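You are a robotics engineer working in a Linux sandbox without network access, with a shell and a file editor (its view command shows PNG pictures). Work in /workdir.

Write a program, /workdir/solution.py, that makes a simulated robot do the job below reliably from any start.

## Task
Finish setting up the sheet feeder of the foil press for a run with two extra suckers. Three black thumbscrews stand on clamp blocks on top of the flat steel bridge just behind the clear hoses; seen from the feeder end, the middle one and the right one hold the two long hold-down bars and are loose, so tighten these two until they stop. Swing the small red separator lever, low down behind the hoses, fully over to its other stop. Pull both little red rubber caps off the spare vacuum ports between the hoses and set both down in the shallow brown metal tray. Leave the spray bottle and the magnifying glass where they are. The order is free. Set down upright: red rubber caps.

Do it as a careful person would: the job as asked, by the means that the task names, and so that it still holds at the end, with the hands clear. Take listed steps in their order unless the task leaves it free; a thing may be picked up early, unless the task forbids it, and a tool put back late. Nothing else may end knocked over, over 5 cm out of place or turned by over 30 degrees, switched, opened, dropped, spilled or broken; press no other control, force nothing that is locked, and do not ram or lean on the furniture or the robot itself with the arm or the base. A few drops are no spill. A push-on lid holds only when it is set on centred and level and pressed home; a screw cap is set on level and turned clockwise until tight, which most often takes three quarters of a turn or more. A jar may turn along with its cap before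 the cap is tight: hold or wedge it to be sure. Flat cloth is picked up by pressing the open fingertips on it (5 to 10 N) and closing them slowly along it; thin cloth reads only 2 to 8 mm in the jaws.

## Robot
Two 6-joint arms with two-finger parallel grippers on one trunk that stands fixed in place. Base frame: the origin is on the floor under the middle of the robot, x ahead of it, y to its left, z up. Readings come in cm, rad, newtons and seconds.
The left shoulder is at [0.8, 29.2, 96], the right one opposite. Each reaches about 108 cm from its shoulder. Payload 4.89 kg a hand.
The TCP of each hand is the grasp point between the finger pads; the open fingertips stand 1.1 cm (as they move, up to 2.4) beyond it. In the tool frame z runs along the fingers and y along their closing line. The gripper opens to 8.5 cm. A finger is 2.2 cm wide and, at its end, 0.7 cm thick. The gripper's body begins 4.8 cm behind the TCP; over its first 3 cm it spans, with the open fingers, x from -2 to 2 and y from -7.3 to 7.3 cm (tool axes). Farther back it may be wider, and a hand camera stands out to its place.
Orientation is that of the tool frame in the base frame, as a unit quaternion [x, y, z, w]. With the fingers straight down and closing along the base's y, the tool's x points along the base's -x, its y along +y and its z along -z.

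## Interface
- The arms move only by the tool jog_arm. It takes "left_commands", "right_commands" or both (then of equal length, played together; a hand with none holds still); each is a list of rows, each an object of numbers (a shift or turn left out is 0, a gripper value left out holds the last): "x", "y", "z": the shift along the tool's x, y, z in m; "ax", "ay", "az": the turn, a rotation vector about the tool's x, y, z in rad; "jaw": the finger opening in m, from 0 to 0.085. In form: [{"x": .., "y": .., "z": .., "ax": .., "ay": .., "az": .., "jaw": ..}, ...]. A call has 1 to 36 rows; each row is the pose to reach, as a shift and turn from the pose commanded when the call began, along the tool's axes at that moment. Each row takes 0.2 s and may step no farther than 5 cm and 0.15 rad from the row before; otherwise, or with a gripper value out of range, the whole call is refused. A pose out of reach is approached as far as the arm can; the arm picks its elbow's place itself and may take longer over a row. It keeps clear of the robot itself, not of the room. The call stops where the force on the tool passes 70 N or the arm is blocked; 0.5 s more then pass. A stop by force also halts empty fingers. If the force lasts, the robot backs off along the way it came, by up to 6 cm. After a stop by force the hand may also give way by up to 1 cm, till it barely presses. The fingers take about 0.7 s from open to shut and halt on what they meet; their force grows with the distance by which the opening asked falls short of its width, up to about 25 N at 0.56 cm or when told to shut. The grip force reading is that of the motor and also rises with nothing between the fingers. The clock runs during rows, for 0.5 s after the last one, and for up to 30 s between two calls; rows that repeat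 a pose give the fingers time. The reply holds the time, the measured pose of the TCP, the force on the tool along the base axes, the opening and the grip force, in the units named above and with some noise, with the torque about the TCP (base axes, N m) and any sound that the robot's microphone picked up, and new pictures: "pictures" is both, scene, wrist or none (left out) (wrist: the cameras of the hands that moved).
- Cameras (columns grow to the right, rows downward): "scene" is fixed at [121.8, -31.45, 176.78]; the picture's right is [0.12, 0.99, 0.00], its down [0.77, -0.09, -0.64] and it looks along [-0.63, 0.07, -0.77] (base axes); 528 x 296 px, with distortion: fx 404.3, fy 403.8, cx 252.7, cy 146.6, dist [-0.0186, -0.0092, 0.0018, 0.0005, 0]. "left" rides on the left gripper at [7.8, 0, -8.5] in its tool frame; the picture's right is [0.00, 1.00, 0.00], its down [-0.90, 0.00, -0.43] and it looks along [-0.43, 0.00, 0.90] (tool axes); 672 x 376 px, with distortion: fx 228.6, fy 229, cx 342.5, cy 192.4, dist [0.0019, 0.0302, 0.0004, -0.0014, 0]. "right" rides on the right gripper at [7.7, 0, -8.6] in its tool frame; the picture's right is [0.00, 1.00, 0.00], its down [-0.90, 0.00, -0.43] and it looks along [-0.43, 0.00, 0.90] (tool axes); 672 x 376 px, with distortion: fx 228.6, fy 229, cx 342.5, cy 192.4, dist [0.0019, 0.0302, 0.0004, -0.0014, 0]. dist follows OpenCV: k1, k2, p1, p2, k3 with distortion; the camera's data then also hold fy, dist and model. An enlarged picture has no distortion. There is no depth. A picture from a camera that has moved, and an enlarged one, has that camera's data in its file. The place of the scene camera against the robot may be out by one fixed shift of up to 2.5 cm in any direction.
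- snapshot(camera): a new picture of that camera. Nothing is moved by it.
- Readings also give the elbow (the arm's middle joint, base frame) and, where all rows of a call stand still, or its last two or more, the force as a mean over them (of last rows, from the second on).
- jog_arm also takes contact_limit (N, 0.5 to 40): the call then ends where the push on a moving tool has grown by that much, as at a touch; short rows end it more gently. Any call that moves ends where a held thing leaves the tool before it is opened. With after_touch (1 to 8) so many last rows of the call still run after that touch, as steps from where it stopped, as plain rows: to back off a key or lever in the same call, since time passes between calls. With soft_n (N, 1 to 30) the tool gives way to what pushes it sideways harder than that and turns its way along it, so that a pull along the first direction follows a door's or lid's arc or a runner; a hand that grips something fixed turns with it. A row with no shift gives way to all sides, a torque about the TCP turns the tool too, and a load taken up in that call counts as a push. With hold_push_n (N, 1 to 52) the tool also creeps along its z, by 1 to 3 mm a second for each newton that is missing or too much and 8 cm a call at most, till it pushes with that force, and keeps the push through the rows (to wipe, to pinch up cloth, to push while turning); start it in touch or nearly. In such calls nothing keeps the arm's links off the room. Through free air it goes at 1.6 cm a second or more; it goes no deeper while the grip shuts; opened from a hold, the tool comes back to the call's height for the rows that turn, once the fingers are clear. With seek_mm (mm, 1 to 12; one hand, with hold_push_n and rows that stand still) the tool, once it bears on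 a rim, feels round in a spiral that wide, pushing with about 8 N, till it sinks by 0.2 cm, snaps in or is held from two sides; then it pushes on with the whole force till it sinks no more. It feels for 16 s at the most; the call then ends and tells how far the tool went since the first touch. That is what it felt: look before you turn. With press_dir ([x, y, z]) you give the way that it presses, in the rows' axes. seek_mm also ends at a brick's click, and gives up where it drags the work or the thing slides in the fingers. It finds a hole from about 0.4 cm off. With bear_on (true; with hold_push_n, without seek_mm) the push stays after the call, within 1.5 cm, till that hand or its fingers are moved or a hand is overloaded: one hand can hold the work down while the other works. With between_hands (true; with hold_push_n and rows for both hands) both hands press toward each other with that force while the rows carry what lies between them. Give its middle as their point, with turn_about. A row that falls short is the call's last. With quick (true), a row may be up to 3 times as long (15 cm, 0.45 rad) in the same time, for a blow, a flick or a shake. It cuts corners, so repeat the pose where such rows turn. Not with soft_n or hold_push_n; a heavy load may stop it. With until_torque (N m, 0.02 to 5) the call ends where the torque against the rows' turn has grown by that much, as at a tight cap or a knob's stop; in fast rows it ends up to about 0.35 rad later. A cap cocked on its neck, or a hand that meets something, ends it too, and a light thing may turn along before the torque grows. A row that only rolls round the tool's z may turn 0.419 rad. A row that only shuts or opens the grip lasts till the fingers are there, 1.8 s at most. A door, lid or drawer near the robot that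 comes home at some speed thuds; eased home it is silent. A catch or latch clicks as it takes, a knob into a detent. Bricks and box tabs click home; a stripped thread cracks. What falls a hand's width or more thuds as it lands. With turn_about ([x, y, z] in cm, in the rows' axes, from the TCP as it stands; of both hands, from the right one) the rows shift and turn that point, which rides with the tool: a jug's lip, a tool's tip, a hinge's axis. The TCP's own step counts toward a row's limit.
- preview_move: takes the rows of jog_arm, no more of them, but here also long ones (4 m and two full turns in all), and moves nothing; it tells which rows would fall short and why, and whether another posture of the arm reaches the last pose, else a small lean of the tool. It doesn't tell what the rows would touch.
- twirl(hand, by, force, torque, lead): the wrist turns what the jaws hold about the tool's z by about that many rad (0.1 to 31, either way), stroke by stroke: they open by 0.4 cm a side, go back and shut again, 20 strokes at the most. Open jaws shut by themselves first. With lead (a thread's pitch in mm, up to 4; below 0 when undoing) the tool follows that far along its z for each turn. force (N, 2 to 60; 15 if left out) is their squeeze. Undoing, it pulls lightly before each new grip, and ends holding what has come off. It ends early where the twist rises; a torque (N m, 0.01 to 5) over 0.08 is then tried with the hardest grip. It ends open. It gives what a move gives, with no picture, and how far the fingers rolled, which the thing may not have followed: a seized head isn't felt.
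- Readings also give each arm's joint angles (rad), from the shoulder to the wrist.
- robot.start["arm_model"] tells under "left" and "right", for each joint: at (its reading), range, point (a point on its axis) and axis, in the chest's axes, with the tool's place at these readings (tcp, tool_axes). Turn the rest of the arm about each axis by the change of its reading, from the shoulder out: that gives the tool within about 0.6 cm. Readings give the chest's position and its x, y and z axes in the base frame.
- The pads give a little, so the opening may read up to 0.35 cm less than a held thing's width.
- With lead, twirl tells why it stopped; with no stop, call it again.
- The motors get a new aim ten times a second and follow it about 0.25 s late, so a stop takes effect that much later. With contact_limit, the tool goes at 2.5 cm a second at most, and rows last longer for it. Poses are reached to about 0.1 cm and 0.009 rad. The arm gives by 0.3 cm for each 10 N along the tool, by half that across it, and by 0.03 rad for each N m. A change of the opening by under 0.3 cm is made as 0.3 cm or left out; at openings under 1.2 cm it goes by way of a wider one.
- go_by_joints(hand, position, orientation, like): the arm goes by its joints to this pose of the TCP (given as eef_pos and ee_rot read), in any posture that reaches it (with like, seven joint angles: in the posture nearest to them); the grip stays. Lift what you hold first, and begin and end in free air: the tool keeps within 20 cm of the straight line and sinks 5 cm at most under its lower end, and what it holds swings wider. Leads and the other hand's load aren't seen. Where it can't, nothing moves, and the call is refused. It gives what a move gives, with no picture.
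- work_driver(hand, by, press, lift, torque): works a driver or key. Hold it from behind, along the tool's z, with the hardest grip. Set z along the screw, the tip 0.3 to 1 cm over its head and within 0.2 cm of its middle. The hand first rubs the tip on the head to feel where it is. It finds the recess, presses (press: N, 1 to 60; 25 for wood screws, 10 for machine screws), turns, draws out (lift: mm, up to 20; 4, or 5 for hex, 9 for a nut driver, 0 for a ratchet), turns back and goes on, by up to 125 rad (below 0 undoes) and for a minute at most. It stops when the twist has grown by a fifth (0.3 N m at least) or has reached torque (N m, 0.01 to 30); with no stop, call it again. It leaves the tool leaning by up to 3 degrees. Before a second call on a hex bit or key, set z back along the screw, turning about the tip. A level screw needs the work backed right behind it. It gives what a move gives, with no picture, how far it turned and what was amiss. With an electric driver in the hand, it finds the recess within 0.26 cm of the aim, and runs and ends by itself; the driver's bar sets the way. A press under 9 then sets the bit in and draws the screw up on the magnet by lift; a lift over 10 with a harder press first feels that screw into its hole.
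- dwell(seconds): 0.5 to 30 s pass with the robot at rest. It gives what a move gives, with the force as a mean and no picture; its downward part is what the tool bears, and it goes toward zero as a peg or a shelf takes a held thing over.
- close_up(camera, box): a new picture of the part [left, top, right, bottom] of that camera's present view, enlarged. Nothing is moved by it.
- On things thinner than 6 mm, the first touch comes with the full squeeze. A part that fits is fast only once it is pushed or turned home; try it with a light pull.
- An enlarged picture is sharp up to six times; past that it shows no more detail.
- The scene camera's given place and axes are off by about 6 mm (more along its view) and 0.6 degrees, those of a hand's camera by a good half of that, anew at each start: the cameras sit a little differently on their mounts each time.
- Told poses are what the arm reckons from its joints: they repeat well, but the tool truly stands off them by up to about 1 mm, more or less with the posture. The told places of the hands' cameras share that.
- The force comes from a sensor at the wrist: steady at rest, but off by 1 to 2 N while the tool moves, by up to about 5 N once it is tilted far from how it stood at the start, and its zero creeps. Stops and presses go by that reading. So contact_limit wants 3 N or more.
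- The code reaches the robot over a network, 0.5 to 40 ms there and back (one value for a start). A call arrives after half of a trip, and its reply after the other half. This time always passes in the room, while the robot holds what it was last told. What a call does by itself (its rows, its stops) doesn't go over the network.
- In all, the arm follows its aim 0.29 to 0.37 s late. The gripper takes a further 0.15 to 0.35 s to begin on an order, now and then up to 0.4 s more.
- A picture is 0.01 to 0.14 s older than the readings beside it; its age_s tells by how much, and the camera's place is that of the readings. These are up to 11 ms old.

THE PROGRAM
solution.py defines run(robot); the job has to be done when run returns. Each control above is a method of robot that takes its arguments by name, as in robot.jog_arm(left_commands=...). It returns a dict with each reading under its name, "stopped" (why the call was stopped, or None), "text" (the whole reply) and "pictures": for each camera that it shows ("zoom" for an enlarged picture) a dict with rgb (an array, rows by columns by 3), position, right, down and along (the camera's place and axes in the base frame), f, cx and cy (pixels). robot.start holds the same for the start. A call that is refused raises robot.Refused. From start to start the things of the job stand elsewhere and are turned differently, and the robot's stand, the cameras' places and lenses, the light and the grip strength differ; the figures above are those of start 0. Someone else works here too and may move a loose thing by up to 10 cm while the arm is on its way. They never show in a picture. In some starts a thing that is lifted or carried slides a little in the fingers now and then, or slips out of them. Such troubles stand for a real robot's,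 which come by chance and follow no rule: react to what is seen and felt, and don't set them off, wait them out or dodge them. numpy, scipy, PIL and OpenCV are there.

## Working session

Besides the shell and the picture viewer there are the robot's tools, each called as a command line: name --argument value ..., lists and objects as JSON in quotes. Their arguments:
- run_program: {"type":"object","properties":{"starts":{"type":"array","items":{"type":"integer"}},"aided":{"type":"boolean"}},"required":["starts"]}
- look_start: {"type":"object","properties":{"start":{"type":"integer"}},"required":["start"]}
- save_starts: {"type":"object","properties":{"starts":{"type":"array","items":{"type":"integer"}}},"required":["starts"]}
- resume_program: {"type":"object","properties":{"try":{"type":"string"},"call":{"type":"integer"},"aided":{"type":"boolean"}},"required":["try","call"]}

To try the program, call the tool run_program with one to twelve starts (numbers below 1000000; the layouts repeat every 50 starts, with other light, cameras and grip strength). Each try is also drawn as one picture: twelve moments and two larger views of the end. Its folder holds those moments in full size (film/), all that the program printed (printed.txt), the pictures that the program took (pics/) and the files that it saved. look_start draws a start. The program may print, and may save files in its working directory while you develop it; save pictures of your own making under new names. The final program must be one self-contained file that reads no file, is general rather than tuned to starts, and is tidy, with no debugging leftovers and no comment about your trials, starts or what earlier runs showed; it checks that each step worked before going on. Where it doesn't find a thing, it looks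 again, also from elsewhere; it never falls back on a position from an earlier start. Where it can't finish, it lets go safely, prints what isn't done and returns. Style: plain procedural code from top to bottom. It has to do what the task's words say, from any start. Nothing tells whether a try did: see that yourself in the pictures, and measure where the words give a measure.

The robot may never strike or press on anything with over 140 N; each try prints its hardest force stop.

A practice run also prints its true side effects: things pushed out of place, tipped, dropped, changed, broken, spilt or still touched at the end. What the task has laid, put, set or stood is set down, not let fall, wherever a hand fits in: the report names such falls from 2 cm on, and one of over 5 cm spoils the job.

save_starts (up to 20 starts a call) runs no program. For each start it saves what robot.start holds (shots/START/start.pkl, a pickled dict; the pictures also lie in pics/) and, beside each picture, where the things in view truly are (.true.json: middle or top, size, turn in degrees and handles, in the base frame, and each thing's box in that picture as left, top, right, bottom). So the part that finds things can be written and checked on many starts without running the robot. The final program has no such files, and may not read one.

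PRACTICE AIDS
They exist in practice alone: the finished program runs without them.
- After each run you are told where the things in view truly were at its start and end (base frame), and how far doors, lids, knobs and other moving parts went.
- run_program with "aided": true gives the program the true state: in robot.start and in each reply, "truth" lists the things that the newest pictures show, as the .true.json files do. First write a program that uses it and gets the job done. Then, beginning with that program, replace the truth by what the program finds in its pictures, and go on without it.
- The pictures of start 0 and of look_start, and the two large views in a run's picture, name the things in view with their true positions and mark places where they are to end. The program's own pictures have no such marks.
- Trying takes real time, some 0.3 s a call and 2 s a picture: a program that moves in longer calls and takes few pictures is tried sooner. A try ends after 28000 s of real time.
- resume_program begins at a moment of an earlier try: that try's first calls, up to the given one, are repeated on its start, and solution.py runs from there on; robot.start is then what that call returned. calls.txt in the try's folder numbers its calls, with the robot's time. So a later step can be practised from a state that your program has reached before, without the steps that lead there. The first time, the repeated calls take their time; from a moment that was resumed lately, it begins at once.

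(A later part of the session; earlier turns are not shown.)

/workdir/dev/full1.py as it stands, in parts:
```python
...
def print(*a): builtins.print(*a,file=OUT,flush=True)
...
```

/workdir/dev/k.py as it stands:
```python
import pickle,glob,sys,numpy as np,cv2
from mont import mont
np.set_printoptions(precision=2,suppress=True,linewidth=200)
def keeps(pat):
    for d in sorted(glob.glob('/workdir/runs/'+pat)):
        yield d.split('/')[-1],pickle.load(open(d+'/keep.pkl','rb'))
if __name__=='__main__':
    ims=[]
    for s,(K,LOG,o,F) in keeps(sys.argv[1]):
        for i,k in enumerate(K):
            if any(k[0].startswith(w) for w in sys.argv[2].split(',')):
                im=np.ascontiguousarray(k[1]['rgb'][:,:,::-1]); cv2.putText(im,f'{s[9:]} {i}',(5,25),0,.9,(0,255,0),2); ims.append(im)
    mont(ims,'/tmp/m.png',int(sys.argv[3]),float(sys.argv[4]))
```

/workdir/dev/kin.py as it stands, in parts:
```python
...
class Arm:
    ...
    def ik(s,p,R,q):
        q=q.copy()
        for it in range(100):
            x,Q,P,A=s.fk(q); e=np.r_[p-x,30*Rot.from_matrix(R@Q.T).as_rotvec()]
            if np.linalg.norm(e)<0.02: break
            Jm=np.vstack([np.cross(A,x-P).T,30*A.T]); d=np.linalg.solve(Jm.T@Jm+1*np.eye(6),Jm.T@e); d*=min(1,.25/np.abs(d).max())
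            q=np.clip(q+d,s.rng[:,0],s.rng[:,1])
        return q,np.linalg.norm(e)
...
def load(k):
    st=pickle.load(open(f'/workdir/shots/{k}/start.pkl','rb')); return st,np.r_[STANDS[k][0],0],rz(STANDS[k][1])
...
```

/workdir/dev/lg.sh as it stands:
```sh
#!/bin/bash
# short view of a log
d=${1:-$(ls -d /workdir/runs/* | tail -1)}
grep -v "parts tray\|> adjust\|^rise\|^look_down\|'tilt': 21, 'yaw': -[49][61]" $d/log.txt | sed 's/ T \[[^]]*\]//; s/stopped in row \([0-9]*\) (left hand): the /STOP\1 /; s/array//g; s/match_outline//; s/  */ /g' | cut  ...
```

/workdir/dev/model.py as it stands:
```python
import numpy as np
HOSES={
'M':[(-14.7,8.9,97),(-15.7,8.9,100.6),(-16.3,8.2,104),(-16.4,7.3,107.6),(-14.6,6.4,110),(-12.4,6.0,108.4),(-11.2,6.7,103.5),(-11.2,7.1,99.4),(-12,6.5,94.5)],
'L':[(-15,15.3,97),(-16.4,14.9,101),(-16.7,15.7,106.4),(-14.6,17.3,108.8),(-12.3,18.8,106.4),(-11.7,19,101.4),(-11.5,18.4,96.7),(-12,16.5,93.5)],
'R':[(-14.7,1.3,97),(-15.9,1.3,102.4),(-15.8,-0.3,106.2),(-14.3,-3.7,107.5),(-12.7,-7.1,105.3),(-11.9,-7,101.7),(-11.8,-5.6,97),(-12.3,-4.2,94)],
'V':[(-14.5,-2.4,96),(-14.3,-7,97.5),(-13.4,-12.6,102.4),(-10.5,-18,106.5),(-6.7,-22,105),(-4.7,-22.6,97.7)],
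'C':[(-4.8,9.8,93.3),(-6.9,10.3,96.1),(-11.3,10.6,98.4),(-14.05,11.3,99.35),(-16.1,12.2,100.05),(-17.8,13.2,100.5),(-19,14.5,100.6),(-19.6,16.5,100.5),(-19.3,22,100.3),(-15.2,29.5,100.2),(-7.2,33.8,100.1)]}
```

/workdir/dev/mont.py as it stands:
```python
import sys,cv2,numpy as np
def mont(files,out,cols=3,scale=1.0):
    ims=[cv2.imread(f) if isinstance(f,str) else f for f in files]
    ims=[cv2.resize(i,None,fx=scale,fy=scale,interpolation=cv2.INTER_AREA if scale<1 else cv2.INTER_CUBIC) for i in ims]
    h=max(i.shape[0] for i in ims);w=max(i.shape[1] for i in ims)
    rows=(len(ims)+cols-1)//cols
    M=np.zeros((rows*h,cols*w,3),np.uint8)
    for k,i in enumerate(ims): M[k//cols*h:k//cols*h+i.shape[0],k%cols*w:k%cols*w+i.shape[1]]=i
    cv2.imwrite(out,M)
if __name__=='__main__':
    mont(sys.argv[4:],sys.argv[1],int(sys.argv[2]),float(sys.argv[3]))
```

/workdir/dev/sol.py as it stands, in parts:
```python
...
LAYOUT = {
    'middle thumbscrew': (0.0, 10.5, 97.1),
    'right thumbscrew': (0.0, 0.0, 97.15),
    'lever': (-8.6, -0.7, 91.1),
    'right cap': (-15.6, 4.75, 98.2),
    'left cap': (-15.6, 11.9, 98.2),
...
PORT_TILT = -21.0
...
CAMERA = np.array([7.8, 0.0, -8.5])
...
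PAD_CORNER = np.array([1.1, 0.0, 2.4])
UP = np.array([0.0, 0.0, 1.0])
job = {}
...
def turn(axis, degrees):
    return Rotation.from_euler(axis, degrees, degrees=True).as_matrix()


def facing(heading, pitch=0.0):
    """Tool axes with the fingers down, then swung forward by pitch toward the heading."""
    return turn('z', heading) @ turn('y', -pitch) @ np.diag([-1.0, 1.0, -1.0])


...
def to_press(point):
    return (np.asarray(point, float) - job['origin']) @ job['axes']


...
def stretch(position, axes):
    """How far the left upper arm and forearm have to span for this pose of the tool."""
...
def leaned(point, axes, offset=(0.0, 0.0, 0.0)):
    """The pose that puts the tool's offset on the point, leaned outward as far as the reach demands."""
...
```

```bash
cd /workdir/dev; for s in 1100 1422; do echo == $s; ./lg.sh ../runs/016_start$s 170 | awk '/swing_lever/{n=NR} {a[NR]=$0} END{for(i=n;i<=NR;i++)print a[i]}'; done
```

```text
== 1100
swing_lever t133.1 [ -9.93 0.02 117.98] F [ 0.6 0.3 -0.8] w 2.04 0.0
 t135.8 [-21.93 0.07 118.01] F [ 0. -0.7 0. ] w 2.04 0.1
 > match_tray (False, None, 0.0) 1.8s
 > match_tray (False, None, 0.0) 1.5s
 > match_tray (False, None, 0.0) 1.0s
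 > match_tray (False, None, 0.0) 1.0s
let_go t153.9 [-22.08 -23. 126.95] F [ 0.8 1.2 -0.7] w 2.04 0.0
== 1422
swing_lever t131.8 [ -9.99 0.05 117.97] F [-0.6 -0.3 -0.4] w 2.03 0.1
 t134.6 [-21.96 0.04 117.95] F [-0.9 -0.1 -0.5] w 2.03 0.0
 > match_tray (True, ([-30.6, -21.4, 99.4]), 0.0) 1.5s
 > loose_caps [] 0.1s
pull_cap t143.5 [-23.04 4.76 104.09] F [-0.1 -0.4 -0.4] w 1.72 0.1
sight_from/pull_cap t144.7 [-20.26 4.67 100.6 ] F [-0.2 -0.5 -0.9] w 1.72 0.1
 > sight/sight_from/pull_cap at [-15.59 4.78 98.16] #0 0.68 off [-0.02 -0.1 ] 0.1s
pull_cap t147.2 [-19.77 4.85 100.59] F [ 0.2 -1.3 -0.6] w 1.72 0.1
pull_cap t149.7 [-16.29 4.8 100.03] F [-0.1 -1.3 -0.9] w 1.72 0.0
grip/pull_cap t151.2 [-16.3 4.78 100.03] F [ 0. -2.1 -0.7] w 1.01 24.9 heard: pop
pull_cap t153.8 [-16.87 4.82 101.51] F [-0.1 -0.9 -0.8] w 1.01 24.5
pull_cap t155.3 [-20.75 4.82 101.55] F [ 0.5 -1.2 -1. ] w 1.01 25.0
clear_of_hoses/pull_cap t156.6 [-24.71 3.89 103.61] F [-0.3 -1. -1.4] w 1.01 24.6
put_in_tray t159.9 [-28.65 -23.79 104.9 ] F [-0.7 -0.4 -0.6] w 1.01 25.0
 > match_tray (True, ([-11.69, -31.63, 99.4 ]), 0.0697564737441253) 1.6s
 > match_tray (True, ([-30.6, -21.4, 99.4]), 0.0) 1.4s
 > loose_caps [] 0.1s
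put_in_tray t170.6 [-28.63 -23.45 103.44] F [-0.6 -1.1 -1. ] w 1.01 24.9
put_in_tray t174.4 [-28.63 -23.46 102.22] F [-1. -0.7 -0.6] w 1.01 24.9 STOP16 force on the tool changed by as much as was asked; the 
grip/put_in_tray t175.9 [-28.63 -23.46 102.22] F [-1.3 -0.9 -0.9] w 2.22 0.1
put_in_tray t177.2 [-28.68 -23.39 105.2 ] F [-0.8 -0.6 -1.4] w 2.22 0.0
 > match_tray (True, ([-30.6, -21.4, 99.4]), 0.0) 1.2s
 > loose_caps/survey_tray up 0.76 lie 0.42 flip 0.40 at [-28.8 -23.4 99.9] #0 0.76 off [0.03 0.06] 1.3s
 > loose_caps [(([-28.75, -23.38, 100.12]), None)] 1.4s
pull_cap t187.2 [-22.72 9.85 104.31] F [ 0. -1.4 -0.8] w 1.83 0.0
sight_from/pull_cap t188.3 [-20.09 10.65 100.72] F [ 0. -1.1 -0.2] w 1.83 0.1
 > sight/sight_from/pull_cap at [-15.63 11.91 98.16] #0 0.71 off [-0.05 -0.06] 0.0s
pull_cap t190.8 [-19.55 10.91 100.7 ] F [ 0.1 -1.3 -0.6] w 1.83 0.1
pull_cap t193.5 [-16.78 11.7 100.29] F [-5.3 -2.1 1.4] w 1.83 0.0 STOP9 force on the tool changed by as much as was asked; the c
grip/pull_cap t194.7 [-16.78 11.7 100.29] F [-5.6 -1.9 0.9] w 1.83 0.0
sight_from/pull_cap t195.8 [-19.89 10.81 100.67] F [ 0.1 -1. -0.2] w 1.83 0.0
 > sight/sight_from/pull_cap at [-15.59 11.9 98.13] #0 0.71 off [-0.02 -0.03] 0.1s
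pull_cap t198.5 [-19.62 10.84 100.66] F [ 0.1 -1.1 -1.1] w 1.83 0.0
pull_cap t201.3 [-16.74 11.68 100.3 ] F [-6. -2.3 1.1] w 1.83 0.4 STOP9 force on the tool changed by as much as was asked; the c
grip/pull_cap t202.4 [-16.74 11.68 100.29] F [-5.7 -2.1 1.5] w 1.83 0.0
sight_from/pull_cap t203.5 [-19.96 10.81 100.61] F [ 0.3 -1.3 -1. ] w 1.83 0.2
 > sight/sight_from/pull_cap at [-15.58 11.89 98.12] #0 0.72 off [-0.03 -0.02] 0.1s
pull_cap t206.0 [-19.57 10.81 100.7 ] F [ 0. -1.1 -1.1] w 1.83 0.1
pull_cap t208.9 [-16.7 11.68 100.29] F [-6.2 -1.9 0.4] w 1.83 0.1 STOP9 force on the tool changed by as much as was asked; the c
grip/pull_cap t210.0 [-16.71 11.69 100.28] F [-6.5 -2.6 2.7] w 1.83 0.3
pull_cap t212.6 [-22.58 9.96 104.2 ] F [-0.1 -0.8 -0.6] w 1.83 0.0
grip/let_go t214.1 [-22.58 9.96 104.2 ] F [-0.3 -0.8 -0.8] w 2.85 0.2
let_go t215.8 [-25.59 9.43 107.88] F [-0.1 -1.3 -1.1] w 2.85 0.0
let_go t218.1 [-25.5 9.33 125.85] F [ 0. -0.7 -1.3] w 2.85 0.1
```

```bash
cd /workdir/dev; for s in 1206; do echo == $s; ./lg.sh ../runs/016_start$s 150 | awk '/swing_lever/{n=NR} {a[NR]=$0} END{for(i=n;i<=NR;i++)print a[i]}' | head -60; done; python k.py '016_start1100' look/look_down 3 0.7
```

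```text
== 1206
swing_lever t133.8 [-10.04 0.02 118.01] F [-0.1 -0. 0. ] w 2.04 0.0
 t136.5 [-22.04 0.01 117.97] F [ 0.1 0.1 -0.1] w 2.04 0.1
 > match_tray (True, ([-30.4, -21.6, 99.4]), 0.0) 1.5s
 > loose_caps [] 0.1s
pull_cap t145.4 [-22.99 4.79 104.3 ] F [ 0.2 -2.3 0.3] w 1.7 0.1
sight_from/pull_cap t146.7 [-21.01 4.79 100.35] F [ 0.6 -3.5 0.8] w 1.7 0.1
 > sight/sight_from/pull_cap at [-15.57 4.78 98.2 ] #0 0.72 off [-0.02 -0.05] 0.0s
pull_cap t149.1 [-20.37 4.74 100.3 ] F [ 0. -2.7 0.1] w 1.7 0.0
pull_cap t151.6 [-16.89 4.78 99.77] F [-0.1 -3.1 0.9] w 1.7 0.2
grip/pull_cap t153.1 [-16.88 4.78 99.77] F [-0.1 -3.6 0.7] w 1.04 21.7 heard: pop
pull_cap t155.7 [-17.49 4.77 101.25] F [-0.2 -3.2 0.4] w 1.04 21.4
pull_cap t157.2 [-21.47 4.76 101.25] F [ 0.1 -3.2 0.4] w 1.04 21.9
clear_of_hoses/pull_cap t158.9 [-24.68 3.76 103.71] F [ 0.9 -1.1 0. ] w 1.04 21.7
put_in_tray t160.2 [-25.67 -3.79 103.99] F [ 0.4 -1.1 0.1] w 0.0 16.0 heard: thud STOP4 held thing left the tool; the commanded pose is now the 
grip/put_in_tray t161.8 [-25.67 -3.79 104. ] F [ 0.4 -0.5 0.1] w 2.18 0.1
put_in_tray t163.3 [-25.67 -3.8 106.95] F [ 0.7 -1.7 0. ] w 2.18 0.1
 > match_tray (True, ([-30.4, -21.6, 99.4]), 0.0) 1.8s
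 > loose_caps [] 0.1s
 > loose_caps/fetch_from_pile up 0.54 lie 0.56 flip 0.52 at [-26.37 -0.7 87.5 ] #16 0.56 off [0.09 0. ] 0.8s
 > loose_caps [(([-26.38, -0.61, 87.5 ]), 150)] 0.9s
fetch_from_pile/settle_caps t174.7 [-26.95 -0.63 114. ] F [-0.2 -1.2 -0.1] w 2.18 0.0
pinch_loose/fetch_from_pile t177.2 [-38.05 -0.67 97.05] F [ 0.1 -2.4 0.4] w 2.18 0.2
pinch_loose/fetch_from_pile/settle t182.1 [-30.52 -0.7 91.44] F [-0.3 -2.9 0.2] w 2.18 0.0 STOP22 force on the tool changed by as much as was asked; t
pinch_loose/fetch_from_pile/settle t184.8 [-38.1 -0.54 97.08] F [-0.1 -2.9 0.1] w 2.18 0.0
 > match_tray (True, ([-30.4, -21.8, 99.4]), 0.0) 1.2s
 > loose_caps [] 0.1s
 > loose_caps/fetch_from_pile up 0.54 lie 0.56 flip 0.52 at [-26.39 -0.71 87.5 ] #16 0.56 off [0.09 0.02] 0.9s
 > loose_caps [(([-26.37, -0.62, 87.5 ]), 150)] 1.0s
fetch_from_pile/settle_caps t197.0 [-26.97 -0.53 114.03] F [ 0.1 -1.1 0.2] w 2.18 0.0
pinch_loose/fetch_from_pile t199.5 [-38.22 -0.43 97.13] F [ 0. -2.8 0.7] w 2.18 0.0
pinch_loose/fetch_from_pile/settle t204.5 [-30.47 -0.45 91.39] F [-1.3 -3. -0.8] w 2.18 0.0 STOP22 force on the tool changed by as much as was asked; 
pinch_loose/fetch_from_pile/settle t207.2 [-38.15 -0.6 97.13] F [ 0.6 -3.1 0.1] w 2.18 0.0
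 > match_tray (True, ([-30.4, -21.6, 99.4]), 0.0) 1.7s
 > loose_caps [] 0.1s
 > loose_caps/fetch_from_pile up 0.53 lie 0.57 flip 0.53 at [-26.41 -0.68 87.5 ] #16 0.57 off [0.07 0.05] 0.7s
 > loose_caps [(([-26.37, -0.61, 87.5 ]), 150)] 0.9s
fetch_from_pile/settle_caps t219.7 [-26.97 -0.53 114.01] F [-0.2 -1.3 0.2] w 2.18 0.0
pinch_loose/fetch_from_pile t222.2 [-37.96 -0.6 97. ] F [ 0. -2.7 0.3] w 2.18 0.0
pinch_loose/fetch_from_pile/settle t227.1 [-30.52 -0.57 91.58] F [-1.1 -3.7 1. ] w 2.18 0.1 STOP21 force on the tool changed by as much as was asked; 
pinch_loose/fetch_from_pile/settle t229.8 [-38.12 -0.57 97.06] F [ 0.4 -2.7 0.6] w 2.18 0.1
 > match_tray (True, ([-30.4, -21.6, 99.4]), 0.0) 1.7s
 > loose_caps [] 0.0s
 > loose_caps/fetch_from_pile up 0.53 lie 0.56 flip 0.53 at [-26.41 -0.68 87.5 ] #16 0.56 off [0.07 0.05] 0.7s
 > loose_caps [(([-26.37, -0.61, 87.5 ]), 150)] 0.8s
fetch_from_pile/settle_caps t242.3 [-26.93 -0.65 113.96] F [-0.2 -0.9 0.3] w 2.18 0.0
pinch_loose/fetch_from_pile t244.8 [-37.98 -0.67 96.92] F [ 0.2 -2.9 1.1] w 2.18 0.1
pinch_loose/fetch_from_pile/settle t249.6 [-30.49 -0.69 91.57] F [-2.1 -1.8 0.8] w 2.15 0.0 STOP21 force on the tool changed by as much as was asked; 
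pinch_loose/fetch_from_pile/settle t252.3 [-38.12 -0.53 97.01] F [-0.2 -2.6 -0.5] w 2.18 0.1
 > match_tray (True, ([-30.2, -21.6, 99.4]), 0.0) 1.5s
 > loose_caps [] 0.1s
 > loose_caps/fetch_from_pile up 0.55 lie 0.56 flip 0.52 at [-26.38 -0.69 87.5 ] #16 0.56 off [0.07 0. ] 0.9s
 > loose_caps [(([-26.39, -0.62, 87.5 ]), 150)] 1.0s
fetch_from_pile/settle_caps t264.7 [-27.07 -0.62 114.04] F [-0.6 -1.1 0.3] w 2.18 0.0
pinch_loose/fetch_from_pile t267.2 [-38.15 -0.6 97. ] F [-0.2 -3. 0.9] w 2.18 0.0
pinch_loose/fetch_from_pile/settle t272.1 [-30.52 -0.67 91.52] F [-1.3 -3. 0.8] w 2.18 0.0 STOP22 force on the tool changed by as much as was asked; t
pinch_loose/fetch_from_pile/settle t274.8 [-38.15 -0.59 96.98] F [ 0. -2.5 -0.2] w 2.18 0.1
 > match_tray (True, ([-30.4, -21.6, 99.4]), 0.0) 1.6s
 > loose_caps [] 0.0s
 > loose_caps/fetch_from_pile up 0.54 lie 0.56 flip 0.52 at [-26.33 -0.69 87.5 ] #16 0.56 off [ 0.09 -0.05] 0.8s
 > loose_caps [(([-26.37, -0.59, 87.5 ]), 150)] 0.9s
```

View /tmp/m.png

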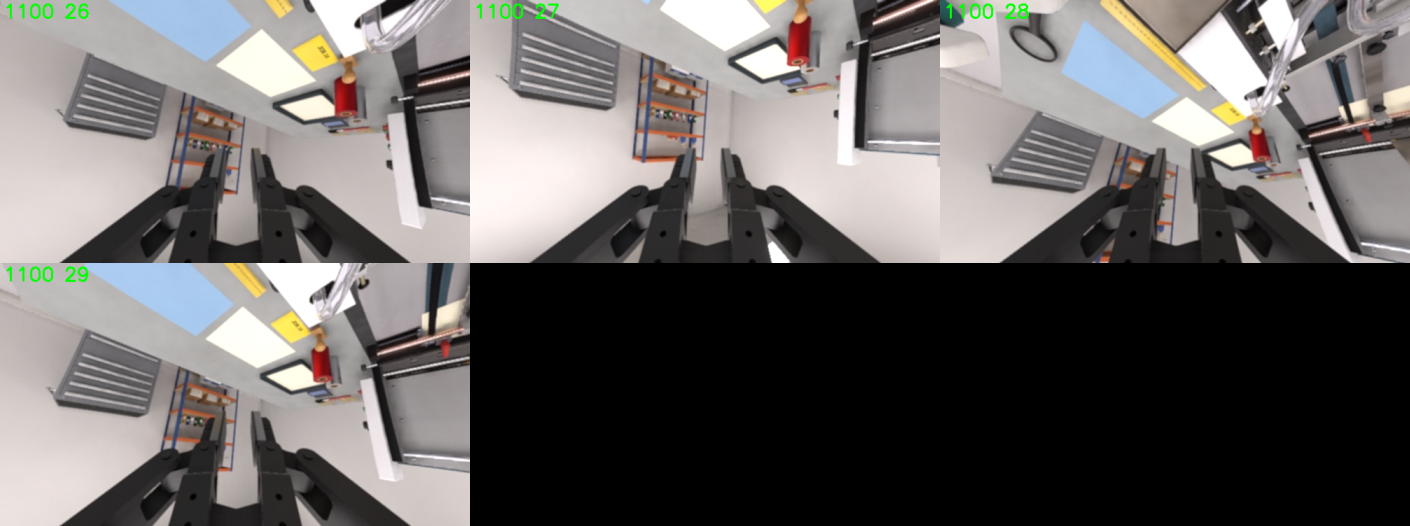

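```bash
cd /workdir/dev; cat clear.py; python - <<'E'
from k import *
for s,(K,LOG,o,F) in keeps('016_start1206'):
    for i,k in enumerate(K):
        if i<34: print(i,k[0],k[1]['rgb'].shape)
E
```

```text
from kin import *
from model import HOSES
def dense(H,step=0.6):
    H=np.array(H,float); return np.vstack([np.linspace(a,b,max(2,int(np.linalg.norm(b-a)/step)+1)) for a,b in zip(H[:-1],H[1:])])
def boxpts(lo,hi,step=0.6):
    g=[np.linspace(a,b,max(2,int((b-a)/step)+1)) for a,b in zip(lo,hi)]; P=np.array(np.meshgrid(*g)).reshape(3,-1).T
    return P[((P==lo)|(P==hi)).any(1)&(P[:,2]>hi[2]-2)]
OBS={k:(dense(v),{'V':1.0,'C':0.42}.get(k,0.68)) for k,v in HOSES.items()}
OBS['block']=(boxpts((-17.9,6.2,95),(-13.3,8.4,97.5)),0)
OBS['screw']=(np.array([[-15.3,7.05,97.6]]),0.6)
OBS['rod']=(dense([(-17,-10,95.9),(-17,24,95.9)]),0.6)
OBS['mani']=(dense([(-14.5,-2,96),(-14.5,16.5,96)]),0.9)
OBS['bridge']=(boxpts((-1.2,-15,90),(-0.1,28,94.6)),0)
OBS['clampR']=(boxpts((-1.6,-1.6,93),(1.7,2.4,95.4)),0)
OBS['clampL']=(boxpts((-1.6,10.2,93),(1.7,13.6,95.4)),0)
OBS['knobR']=(np.array([[0,0,96.6]]),1.1)
OBS['knobL']=(np.array([[0,10.5,96.6]]),1.1)
OBS['lhouse']=(boxpts((-39,29.5,90),(0,53,98.8),2),0)
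OBS['console']=(np.array(np.meshgrid(np.arange(-3,30,2.),[27.,40],np.arange(100,135,2.))).reshape(3,-1).T,0)
def parts(w):
    B=[]
    for s in(1,-1):
        for y0,y1,x,z0,z1 in ((0,.8,1.1,-1.3,2.4),(0,1.5,1.4,-2.4,-1.2),(0,2.4,1.4,-2.9,-1.6),(0,3.2,1.5,-4,-2.6),(0,4.2,1.7,-5.2,-3.8)):
            a,b=sorted((s*(w/2+y0),s*(w/2+y1))); B.append(('finger',(-x,a,z0),(x,b,z1)))
    B+=[('knuckle',(-1.7,-6.4,-7.3),(1.7,6.4,-5)),('palm',(-2.1,-4.3,-10),(2.1,4.3,-4.8)),('plug',(-6,-1.7,-11.5),(-3.6,1.7,-7.3)),('cam',(3,-1.6,-10.8),(9.5,1.6,-7))]
    return B
def seg(P,a,b):
    t=np.clip((P-a)@(b-a)/((b-a)@(b-a)),0,1); return np.linalg.norm(P-a-t[:,None]*(b-a),axis=1)
def hand_clear(p,R,w,skip=()):
    out={}
    for k,(P,r) in OBS.items():
        if k in skip: continue
        X=(P-p)@R
        for n,lo,hi in parts(w):
            q=np.abs(X-(np.add(lo,hi))/2)-(np.subtract(hi,lo))/2; d=(np.linalg.norm(np.maximum(q,0),axis=1)+np.minimum(q.max(1),0)).min()-r
            out[k,n]=min(d,out.get((k,n),99))
        q=np.c_[np.hypot(X[:,0],X[:,1])-4.1,np.abs(X[:,2]+19.7)-10.3]; out[k,'base']=(np.linalg.norm(np.maximum(q,0),axis=1)+np.minimum(q.max(1),0)).min()-r
    return out
def arm_clear(arm,q,o,F):
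    x,Q,P,A=arm.fk(q); P=(P-o)@F; A=A@F; x=F.T@(x-o); z=(F.T@Q)[:,2]; Wc=x-24.2*z
    u=(P[4]-P[3])/np.linalg.norm(P[4]-P[3]); v=(Wc-P[4])/10
    caps={'fore':(P[2],P[3],4.2),'elbow':(P[2]-u*1,P[2]+u*15,6),'w1':(P[3]-u*2,P[4],4.2),'w2':(P[4]-v*2.5,Wc,4.2)}
    return {(k,n):seg(Pt,a,b).min()-r-rr for k,(Pt,r) in OBS.items() for n,(a,b,rr) in caps.items()}
def worst(d,n=2): return [(k,round(float(v),2)) for k,v in sorted(d.items(),key=lambda x:x[1])[:n]]
def tilted(az,th,roll): return rz(az)@ry(-th)@rz(roll)@DOWN
OBS['bottle']=(np.array(np.meshgrid(np.arange(-56,-34,2.),np.arange(-52,-19,2.),[115.])).reshape(3,-1).T,0)
0 look/find_press (376, 672, 3)
1 look/find_press (376, 672, 3)
2 look/measure_parts/find_press (376, 672, 3)
3 zoom enlarge/sight/measure_parts (378, 672, 3)
4 zoom enlarge/sight/measure_parts (378, 672, 3)
5 look/measure_parts/find_press (376, 672, 3)
6 zoom enlarge/sight/measure_parts (378, 672, 3)
7 zoom enlarge/sight/measure_parts (378, 672, 3)
8 zoom enlarge/sight/measure_parts (378, 672, 3)
9 zoom enlarge/sight/measure_parts (378, 672, 3)
10 look/measure_parts/find_press (376, 672, 3)
11 zoom enlarge/sight/measure_parts (378, 672, 3)
12 zoom enlarge/sight/measure_parts (378, 672, 3)
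13 zoom enlarge/sight/measure_parts (378, 672, 3)
14 look/measure_parts/find_press (376, 672, 3)
15 zoom enlarge/sight/measure_parts (378, 672, 3)
16 zoom enlarge/sight/measure_parts (378, 672, 3)
17 zoom enlarge/sight/measure_parts (378, 672, 3)
18 look/sight_from/tighten (376, 672, 3)
19 zoom enlarge/sight/sight_from/tighten (378, 672, 3)
20 look/sight_from/tighten (376, 672, 3)
21 zoom enlarge/sight/sight_from/tighten (378, 672, 3)
22 look/sight_from/tighten (376, 672, 3)
23 zoom enlarge/sight/sight_from/tighten (378, 672, 3)
24 look/sight_from/swing_lever (376, 672, 3)
25 zoom enlarge/sight/sight_from/swing_lev (378, 672, 3)
26 look/sight_from/swing_lever (376, 672, 3)
27 zoom enlarge/sight/sight_from/swing_lev (378, 672, 3)
28 look/look_down/survey_tray (376, 672, 3)
29 look/sight_from/pull_cap (376, 672, 3)
30 zoom enlarge/sight/sight_from/pull_cap (378, 672, 3)
31 look/look_down/survey_tray/settle_ (376, 672, 3)
32 look/look_down/fetch_from_pile/set (376, 672, 3)
33 zoom enlarge/loose_caps/fetch_from_pile (378, 672, 3)
```

```bash
cd /workdir/dev; python - <<'E'
from k import *
for s,(K,LOG,o,F) in keeps('016_start1206'):
    a=cv2.resize(K[32][1]['rgb'][:,:,::-1],None,fx=2,fy=2,interpolation=cv2.INTER_CUBIC)
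    b=K[33][1]['rgb'][:,:,::-1]; c=K[1][1]['rgb'][:,:,::-1]
    row=np.zeros((380,1344,3),np.uint8); row[:b.shape[0],:672]=b; row[:376,672:]=c
    cv2.imwrite('/tmp/m.png',np.vstack([a,row]))
E
sed -n '/^def pull_cap/,/^def let_go/p' sol_v1.py; cat model.py | head -40
```

```text
def pull_cap(name):
    """Pinch a cap from the feeder end, draw it off along its port and bring it out from between the hoses."""
    axes = turn('y', PORT_TILT) @ turn('z', 20 if name == 'left cap' else 0)
    back = -(axes @ facing(0, 60))[:, 2]
    travel([leaned((-27, 4, 114), facing(0, 35))], jaw=1.8)
    for _ in range(3):
        position, tool = cap_hold(job['parts'][name], axes)
        travel([(position + 7 * back + lift * UP, tool) for lift in (6, 2)], step=2.5, jaw=1.8)
        if not sight_from(name, [(position + away * back + lift * UP, tool) for away, lift in ((4, 0), (6, 2), (8, 4))], step=2.5):
            break
        position, tool = cap_hold(job['parts'][name], axes)
        travel([(position + 3.5 * back, tool)], step=2.5)
        if move([(position, tool)], step=0.4, contact_limit=12) and 0.6 < grip(0.0) < 1.4:
            position = position + 1.6 * axes[:, 2]
            move([(position, tool)], step=0.2)
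            move([(position + 6 * back * (1, 1, 0), tool)], step=1.0)
            if holds_cap():
                return True
        else:
            grip(1.8)
        travel([(position + 6 * back, tool)], step=1.0)
    return False


def set_cap_down(side):
    """Carry the held cap low to its side of the tray, stand it on the floor by touch and let go."""
    def spot():
        return job['tray'] + job['tray axes'] @ (2.0 * side, 0.0, CAP_HEIGHT / 2)

    def hold(lift):
        heading = next((heading for heading in range(-90, -30, 3)
                        if spare_reach(*cap_hold(spot() + 4 * UP, turn('z', heading))) > 0.6), -30)
        return cap_hold(spot() + lift * UP, turn('z', heading))

    move([cap_hold(np.array([-26.0, 0.0, 101.5]), turn('z', -35)), leaned(spot() + 3 * UP, facing(-90, 15), (0.5, 0.0, 2.0))], step=2.5)
    if holds_cap() and not match_tray(look()):
        rise(112)
        find_tray()
    if holds_cap():
        move([hold(2.5), hold(1.0)], step=1.5)
    if not holds_cap():
        return None
    move([hold(-0.8)], step=0.1, contact_limit=3)
    grip(2.2)
    position, axes = tool_pose()
    travel([(position + 3 * UP, axes)], step=1.0)
    return spot()


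def stands_at(spot):
    zoom = enlarge(look(), spot, 3.0)
    return zoom is not None and match_outline(zoom, redness(zoom), spot, [cap_shape(np.eye(3))], 1.0)[0][0] > 0.5


def move_cap(name, side):
    if not find_tray() or not pull_cap(name):
        return False
    spot = set_cap_down(side)
    done = spot is not None and stands_at(spot)
    rise(110)
    return done


# ---------------------------------------------------------------- the job

def let_go():
import numpy as np
HOSES={
'M':[(-14.7,8.9,97),(-15.7,8.9,100.6),(-16.3,8.2,104),(-16.4,7.3,107.6),(-14.6,6.4,110),(-12.4,6.0,108.4),(-11.2,6.7,103.5),(-11.2,7.1,99.4),(-12,6.5,94.5)],
'L':[(-15,15.3,97),(-16.4,14.9,101),(-16.7,15.7,106.4),(-14.6,17.3,108.8),(-12.3,18.8,106.4),(-11.7,19,101.4),(-11.5,18.4,96.7),(-12,16.5,93.5)],
'R':[(-14.7,1.3,97),(-15.9,1.3,102.4),(-15.8,-0.3,106.2),(-14.3,-3.7,107.5),(-12.7,-7.1,105.3),(-11.9,-7,101.7),(-11.8,-5.6,97),(-12.3,-4.2,94)],
'V':[(-14.5,-2.4,96),(-14.3,-7,97.5),(-13.4,-12.6,102.4),(-10.5,-18,106.5),(-6.7,-22,105),(-4.7,-22.6,97.7)],
'C':[(-4.8,9.8,93.3),(-6.9,10.3,96.1),(-11.3,10.6,98.4),(-14.05,11.3,99.35),(-16.1,12.2,100.05),(-17.8,13.2,100.5),(-19,14.5,100.6),(-19.6,16.5,100.5),(-19.3,22,100.3),(-15.2,29.5,100.2),(-7.2,33.8,100.1)]}
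```

View /tmp/m.png

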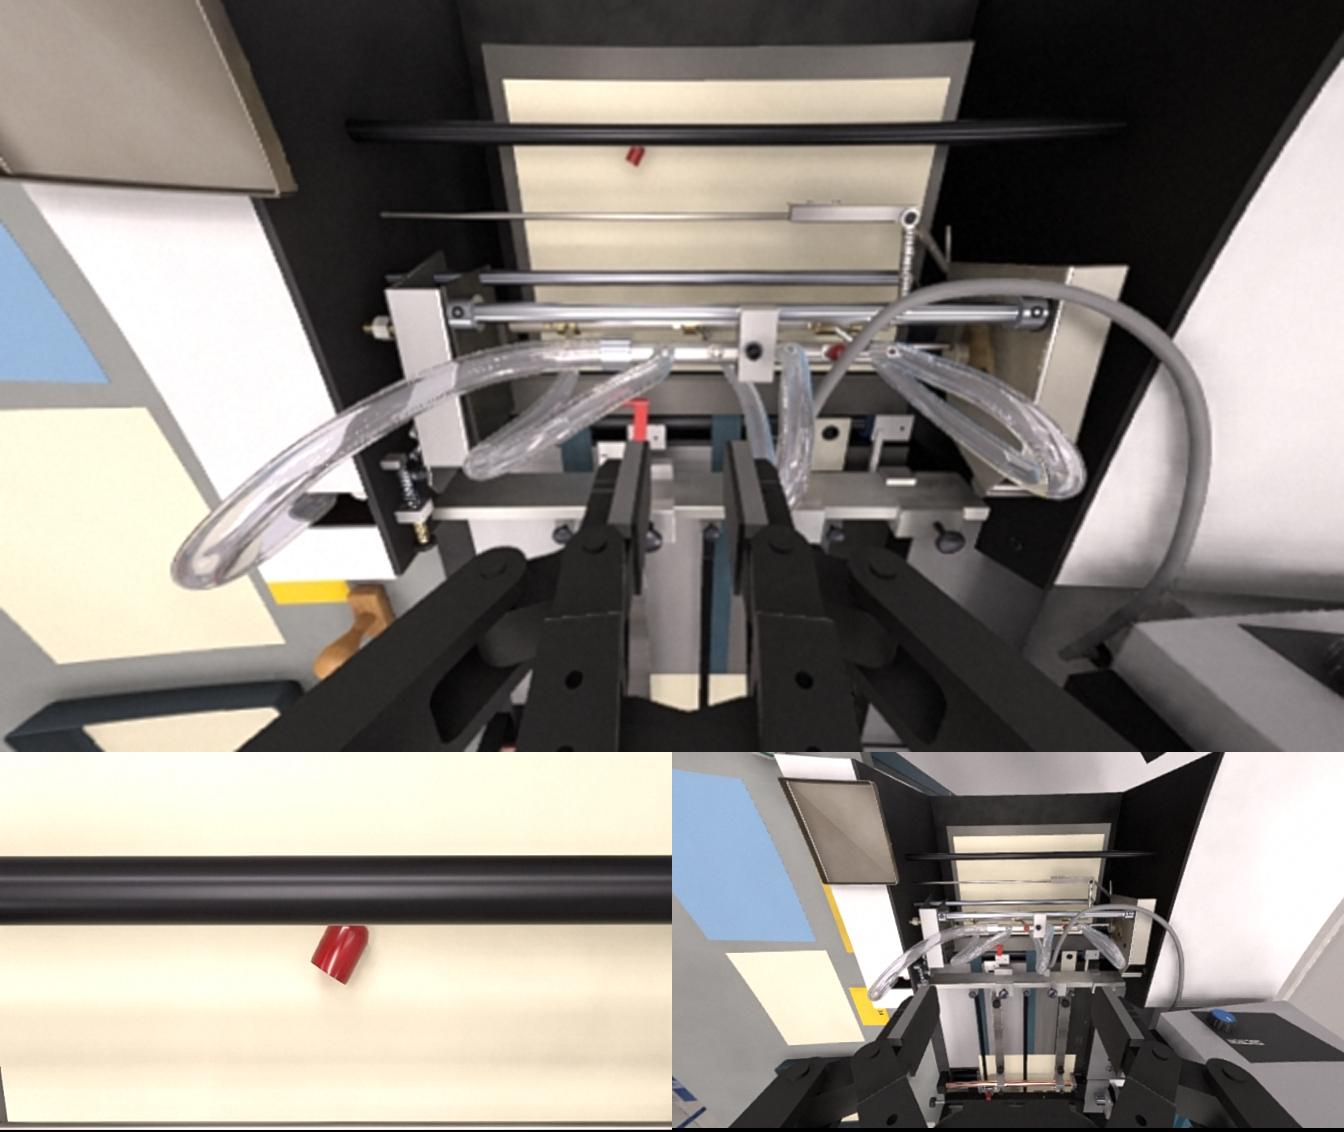

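```bash
cd /workdir/dev; grep -h -B2 "out of reach\|robot's body" ../runs/013_*/log.txt ../runs/012_*/log.txt ../runs/016_*/log.txt | grep -v "^ *[>*]" | cut -c1-330; cat kin.py; cat > st.py <<'E'
import sol,numpy as np
from sol import *
np.set_printoptions(precision=1,suppress=True,linewidth=200)
STANDS=[(89.6,-9.5,0),(89.6,-4.5,0),(63.03,63.69,45),(66.57,67.23,45),(70.1,63.69,45)]
def stand(s): job.update(origin=np.array([s[0],s[1],0.]),axes=turn('z',s[2]),shoulder=np.array([.8,29.2,96]),parts={n:np.array(p) for n,p in LAYOUT.items()})
E
python - <<'E'
from st import *
for s in STANDS:
    stand(s); print(s)
    for name in ('right cap','left cap'):
        port = turn('y', PORT_TILT) @ turn('z', 20 if name == 'left cap' else 0); back = -(port @ facing(0, 60))[:, 2]
        def hold(pitch, away=0.0, lift=0.0):
            tool = port @ facing(0, pitch)
            return job['parts'][name] - 0.57 * port[:, 2] - tool @ PAD_CORNER + away * back + lift * UP, tool
        print(' ',name,np.array([stretch(*hold(42,a)) for a in (0,4,7)]))
    for h,p in((-45,0),(0,0),(45,0),(45,-10),(60,-10),(90,-10)):
        out=[]
        for place in ((-30,-21,122),(-26,-15,128),(-34,-13,126),(-21,-19,130)):
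            P,R=leaned(place,facing(h,p),CAMERA); out.append(np.degrees(Rotation.from_matrix(R@facing(h,p).T).magnitude()))
        print('   ',h,p,np.array(out))
E
```

```text
pull_cap/move_cap    t155.9 [-17.55   4.75 101.17] F [ 0.3  1.5 -2.5] T [-0.2  -0.27 -0.17] w 1.04 25.6 heard: pop
pull_cap/move_cap    t157.8 [-23.44   4.81 101.16] F [ 0.2  1.3 -1.7] T [-0.16 -0.15 -0.12] w 1.04 25.3
set_cap_down/move_cap t158.9 [-23.89   4.2  101.48] F [-0.   1.  -1.6] T [-0.17 -0.17 -0.11] w 1.04 25.8 left hand out of reach, approached as far as the arm can: row 2 (row 2: the arm would meet
--
pull_cap/move_cap    t150.8 [-17.61   4.69 101.23] F [ 0.  -0.6  0.9] T [0.03 0.18 0.07] w 1.05 28.0 heard: pop
pull_cap/move_cap    t152.7 [-23.51   4.7  101.19] F [ 0.6 -0.2  1.1] T [-0.    0.25  0.05] w 1.05 28.1
set_cap_down/move_cap t153.8 [-23.86   4.21 101.48] F [ 0.  -1.   0.8] T [0.06 0.17 0.13] w 1.05 27.5 left hand out of reach, approached as far as the arm can: row 2 (row 2: the arm would meet
--
pull_cap/move_cap    t150.8 [-17.61   4.7  101.17] F [-2.8  2.3  1. ] T [-0.04 -0.11 -0.29] w 1.05 35.5 heard: pop
pull_cap/move_cap    t152.7 [-23.52   4.8  101.28] F [-2.7  2.   0.9] T [ 0.01 -0.08 -0.24] w 1.05 36.0
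set_cap_down/move_cap t153.7 [-23.94   4.25 101.46] F [-3.1  1.8  1.3] T [-0.   -0.08 -0.2 ] w 1.05 36.3 left hand out of reach, approached as far as the arm can: row 2 (row 2: the arm would meet
--
set_cap_down/move_cap t162.0 [-28.69 -20.98 105.03] F [-0.1 -0.7  0.1] T [0.09 0.   0.01] w 1.03 21.8
rise/set_cap_down    t164.8 [-28.73 -20.91 107.49] F [ 0.2 -1.  -0.2] T [0.14 0.04 0.  ] w 1.03 21.5 left hand out of reach, approached as far as the arm can: row 1 (row 1: joint 3 at its end
--
look_down/survey_tray t147.7 [-26.44 -21.22 123.31] F [ 1.   1.  -0.7] T [-0.18  0.1  -0.09] w 2.04 0.1
look_down/survey_tray t151.0 [-22.11 -22.99 126.98] F [ 0.2  0.8 -0.8] T [-0.17 -0.   -0.04] w 2.04 0.0 left hand out of reach, approached as far as the arm can: row 2 (row 2: joint 3 at its end (1 is at the shoulder); short by 1.2 cm and 0.035 rad)
--
look_down/survey_tray t145.7 [-26.8  -20.6  121.04] F [-0.2  0.4  0.8] T [ 0.04  0.01 -0.03] w 2.01 0.1
look_down/survey_tray t150.5 [-15.17 -25.83 132.62] F [1.3 0.9 2.3] T [ 0.22  0.28 -0.26] w 2.01 0.1 left hand out of reach, approached as far as the arm can: row 7 (row 7: joint 3 at its end (1 is at the shoulder); short by 2.5 cm and 0.105 rad)
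import numpy as np,pickle
from scipy.spatial.transform import Rotation as Rot
def rz(d): return Rot.from_euler('z',d,degrees=True).as_matrix()
def ry(d): return Rot.from_euler('y',d,degrees=True).as_matrix()
def rx(d): return Rot.from_euler('x',d,degrees=True).as_matrix()
DOWN=np.diag([-1.,1,-1])
J=[0,1,3,4,5,6]
def rod(a,t):
    K=np.array([[0,-a[2],a[1]],[a[2],0,-a[0]],[-a[1],a[0],0]]); return np.eye(3)+np.sin(t)*K+(1-np.cos(t))*K@K
class Arm:
    def __init__(s,st,h):
        m=st['arm_model'][h]; s.c=np.array(st['chest position'])
        s.at=np.array(m['at'])[J]; s.pt=np.array(m['point'])[J]+s.c; s.ax=np.array(m['axis'])[J]; s.ax/=np.linalg.norm(s.ax,axis=1)[:,None]
        s.rng=np.array(m['range'])[J]; s.tcp=np.array(m['tcp'])+s.c; s.T=np.array(m['tool_axes']).T
    def fk(s,q):
        R=np.eye(3);t=np.zeros(3);P=[];A=[]
        for i in range(6):
            P.append(R@s.pt[i]+t);A.append(R@s.ax[i]); Q=rod(s.ax[i],q[i]-s.at[i]); t=t+R@(s.pt[i]-Q@s.pt[i]); R=R@Q
        return R@s.tcp+t,R@s.T,np.array(P),np.array(A)
    def ik(s,p,R,q):
        q=q.copy()
        for it in range(100):
            x,Q,P,A=s.fk(q); e=np.r_[p-x,30*Rot.from_matrix(R@Q.T).as_rotvec()]
            if np.linalg.norm(e)<0.02: break
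            Jm=np.vstack([np.cross(A,x-P).T,30*A.T]); d=np.linalg.solve(Jm.T@Jm+1*np.eye(6),Jm.T@e); d*=min(1,.25/np.abs(d).max())
            q=np.clip(q+d,s.rng[:,0],s.rng[:,1])
        return q,np.linalg.norm(e)
STANDS={0:([89.6,-9.5],0),8:([89.6,-4.5],0),1:([63.03,63.69],45),4:([66.57,67.23],45),6:([70.1,63.69],45)}
def load(k):
    st=pickle.load(open(f'/workdir/shots/{k}/start.pkl','rb')); return st,np.r_[STANDS[k][0],0],rz(STANDS[k][1])
if __name__=='__main__':
    np.set_printoptions(precision=2,suppress=True,linewidth=200)
    for k in STANDS:
        st,o,F=load(k); a=Arm(st,'left'); print('== stand',k,'base',F.T@(a.pt[0]-o))
        def test(tag,p,R,q0=None):
            q,e=a.ik(o+F@np.array(p,float),F@R,a.at if q0 is None else q0); x,Q,P,A=a.fk(q); l=lambda v:F.T@(v-o)
            print(f'{tag:22s}err {e:5.2f} q',q,'elbow',l(P[2]).round(0),'w1',l(P[3]).round(0),'w2',l(P[4]).round(0)); return q
        for phi,psi in((30,0),(30,20),(40,20),(50,20),(50,0)):
            R=ry(-21)@rz(psi)@ry(-phi)@DOWN; test(f'capL {phi} {psi}',np.array([-15.6,11.9,98.2])-2*R[:,2],R)
        for phi in(30,45):
            R=rz(-65)@ry(-phi)@DOWN; test(f'tray {phi}',np.array([-30.6,-21.5,100.2])-2*R[:,2],R)
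        b=F.T@(a.pt[0]-o)
        for ky in (0,10.5):
          az=np.degrees(np.arctan2(ky-b[1],-b[0]))
          for th in ((0,) if k not in(0,8) else (15,20,25,30,35)):
            es=[]
            for d in(-40,-30,-20,0,20,30,40):
                R=rz(az+d)@ry(-th)@DOWN; q,e=a.ik(o+F@(np.array([0,ky,96.9])-1.8*R[:,2]),F@R,a.at); es.append(q[2] if e<.1 else -e)
            print('screw',ky,'az',round(az),'th',th,'elbow angle',np.array(es))
(89.6, -9.5, 0)
  right cap [54.6 51.4 49. ]
  left cap [54.2 51.7 49.9]
    -45 0 [35.5 42.5 16.  69.5]
    0 0 [27.5 36.   9.5 64.5]
    45 0 [ 9.5 18.5  0.  42. ]
    45 -10 [ 9. 19.  0. 45.]
    60 -10 [ 0.5 10.   0.  33. ]
    90 -10 [ 0.   0.   0.  14.5]
(89.6, -4.5, 0)
  right cap [52.  48.6 46.1]
  left cap [51.8 49.1 47.1]
    -45 0 [24.  32.5  5.5 57.5]
    0 0 [17.5 27.   0.  52. ]
    45 0 [ 1.  11.   0.  32.5]
    45 -10 [ 0.5 12.   0.  35. ]
    60 -10 [ 0.   3.   0.  24.5]
    90 -10 [0.  0.  0.  7.5]
(63.03, 63.69, 45)
  right cap [26.6 23.  20.4]
  left cap [26.7 23.9 21.9]
    -45 0 [0. 0. 0. 0.]
    0 0 [0. 0. 0. 0.]
    45 0 [0. 0. 0. 0.]
    45 -10 [0. 0. 0. 0.]
    60 -10 [0. 0. 0. 0.]
    90 -10 [0. 0. 0. 0.]
(66.57, 67.23, 45)
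  right cap [31.4 27.7 25. ]
  left cap [31.6 28.6 26.5]
    -45 0 [0. 0. 0. 0.]
    0 0 [0. 0. 0. 0.]
    45 0 [0. 0. 0. 0.]
    45 -10 [0. 0. 0. 0.]
    60 -10 [0. 0. 0. 0.]
    90 -10 [0. 0. 0. 0.]
(70.1, 63.69, 45)
  right cap [33.7 30.2 27.8]
  left cap [33.6 30.9 29. ]
    -45 0 [0.  0.  0.  2.5]
    0 0 [0. 0. 0. 0.]
    45 0 [0. 0. 0. 0.]
    45 -10 [0. 0. 0. 0.]
    60 -10 [0. 0. 0. 0.]
    90 -10 [0. 0. 0. 0.]
```

```bash
cd /workdir/dev; python - <<'E'
from st import *
import pickle
for k in (0,1,22):
    s=pickle.load(open(f'/workdir/shots/{k}/start.pkl','rb')); print(np.add(s['arm_model']['left']['point'][0], s['chest position']))
from k import keeps
from kin import Arm
arm=Arm(pickle.load(open('/workdir/shots/1/start.pkl','rb')),'left')
for pat in ('016_start1422','016_start1311','013_start501','013_start657'):
  for s,(K,LOG,o,F) in keeps(pat):
    job.update(origin=o,axes=F,shoulder=np.array([.8,29.2,96])); q=arm.at.copy(); print(s,o)
    for who,hand,pos,rot,rows,w in LOG:
        if hand!='left': continue
        R=Rotation.from_quat(rot).as_matrix(); q,e=arm.ik(np.array(pos),R,q)
        if 'pull_cap' in who and not who.startswith(('look','grip')): print('  ',who[:20],to_press(pos),round(np.degrees(np.arccos(-R[2,2]))),round(stretch(to_press(pos),F.T@R),1),np.round(q[2],2))
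E
```

```text
[ 6. 42. 96.]
[ 6. 42. 96.]
[ 6. 42. 96.]
016_start1422 [62.86 63.67  0.04]
   pull_cap [-23.06   4.74 104.1 ] 41 29.8 2.53
   sight_from/pull_cap [-20.28   4.66 100.61] 45 28.4 2.6
   pull_cap [-19.78   4.85 100.6 ] 45 28.8 2.6
   pull_cap [-16.3    4.8  100.04] 45 31.6 2.55
   pull_cap [-16.88   4.82 101.52] 45 31.7 2.54
   pull_cap [-20.76   4.81 101.56] 45 28.6 2.59
   clear_of_hoses/pull_ [-24.72   3.88 103.62] 30 33.5 2.43
   pull_cap [-22.73   9.84 104.32] 40 29.9 2.54
   sight_from/pull_cap [-20.11  10.64 100.73] 44 28.2 2.62
   pull_cap [-19.55  10.91 100.7 ] 45 28.6 2.62
   pull_cap [-16.79  11.7  100.29] 45 30.5 2.6
   sight_from/pull_cap [-19.89  10.81 100.67] 44 28.6 2.62
   pull_cap [-19.62  10.83 100.66] 44 28.6 2.62
   pull_cap [-16.75  11.68 100.3 ] 45 30.5 2.6
   sight_from/pull_cap [-19.96  10.81 100.61] 44 28.4 2.62
   pull_cap [-19.57  10.81 100.7 ] 44 28.8 2.62
   pull_cap [-16.7   11.68 100.29] 44 30.7 2.59
   pull_cap [-22.58   9.96 104.2 ] 40 30.0 2.54
016_start1311 [62.83 63.7   0.03]
   pull_cap [-23.02   4.82 104.24] 41 30.0 2.53
   sight_from/pull_cap [-20.23   4.79 100.68] 45 28.5 2.6
   pull_cap [-19.72   4.77 100.67] 45 29.0 2.59
   pull_cap [-16.29   4.74 100.08] 45 31.6 2.55
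   pull_cap [-16.84   4.81 101.63] 45 31.9 2.53
   pull_cap [-20.79   4.77 101.62] 45 28.6 2.59
   clear_of_hoses/pull_ [-24.72   3.72 103.66] 30 33.6 2.43
   pull_cap [-22.94   9.96 104.52] 40 30.0 2.54
   sight_from/pull_cap [-20.17  10.77 100.95] 44 28.4 2.62
   pull_cap [-19.58  10.9  100.77] 44 28.7 2.62
   pull_cap [-16.73  11.73 100.3 ] 45 30.5 2.59
   sight_from/pull_cap [-19.93  10.78 100.72] 44 28.5 2.62
   pull_cap [-19.58  10.79 100.73] 44 28.8 2.61
   pull_cap [-16.55  11.74 100.31] 44 30.8 2.59
   pull_cap [-16.82  11.88 101.56] 44 31.3 2.57
   pull_cap [-20.6   10.71 101.66] 44 28.5 2.61
   clear_of_hoses/pull_ [-24.76   9.69 103.68] 30 32.0 2.49
013_start501 [63.01 63.81  0.07]
   pull_cap/move_cap [-26.97   3.91 114.11] 35 38.2 2.25
   pull_cap/move_cap [-23.92   4.75 102.93] 63 21.2 2.76
   sight_from/pull_cap [-21.     4.72 100.47] 63 23.0 2.74
   pull_cap/move_cap [-20.44   4.74 100.24] 63 23.5 2.74
   pull_cap/move_cap [-17.01   4.77  99.74] 63 26.6 2.68
   pull_cap/move_cap [-17.55   4.81 101.2 ] 63 26.5 2.68
   pull_cap/move_cap [-23.48   4.76 101.23] 63 21.0 2.77
   pull_cap/move_cap [-27.09   3.95 114.02] 35 38.2 2.25
   pull_cap/move_cap [-23.73   9.49 102.98] 62 22.6 2.72
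   sight_from/pull_cap [-20.89  10.39 100.45] 62 23.9 2.73
   pull_cap/move_cap [-20.22  10.58 100.29] 62 24.3 2.73
   pull_cap/move_cap [-17.02  11.6   99.68] 62 26.8 2.69
   pull_cap/move_cap [-17.45  11.61 101.1 ] 62 26.7 2.69
   pull_cap/move_cap [-23.11   9.85 101.12] 62 22.2 2.75
013_start657 [62.91 63.47  0.09]
   pull_cap/move_cap [-26.97   3.95 113.86] 35 37.9 2.26
   pull_cap/move_cap [-23.95   4.73 102.75] 63 20.9 2.76
   sight_from/pull_cap [-21.04   4.66 100.24] 63 22.7 2.75
   pull_cap/move_cap [-20.49   4.76 100.19] 63 23.2 2.74
   pull_cap/move_cap [-16.96   4.79  99.76] 63 26.4 2.68
   pull_cap/move_cap [-17.56   4.74 101.19] 63 26.2 2.68
   pull_cap/move_cap [-23.45   4.79 101.18] 63 20.7 2.77
   pull_cap/move_cap [-27.04   3.92 114.11] 35 38.0 2.25
   pull_cap/move_cap [-23.65   9.52 103.06] 62 22.5 2.72
   sight_from/pull_cap [-20.8   10.46 100.51] 62 23.6 2.74
   pull_cap/move_cap [-20.19  10.51 100.39] 62 24.2 2.73
   pull_cap/move_cap [-16.97  11.58  99.79] 62 26.6 2.7
   pull_cap/move_cap [-17.47  11.55 101.2 ] 62 26.5 2.69
   pull_cap/move_cap [-23.13   9.82 101.23] 62 22.0 2.75
```

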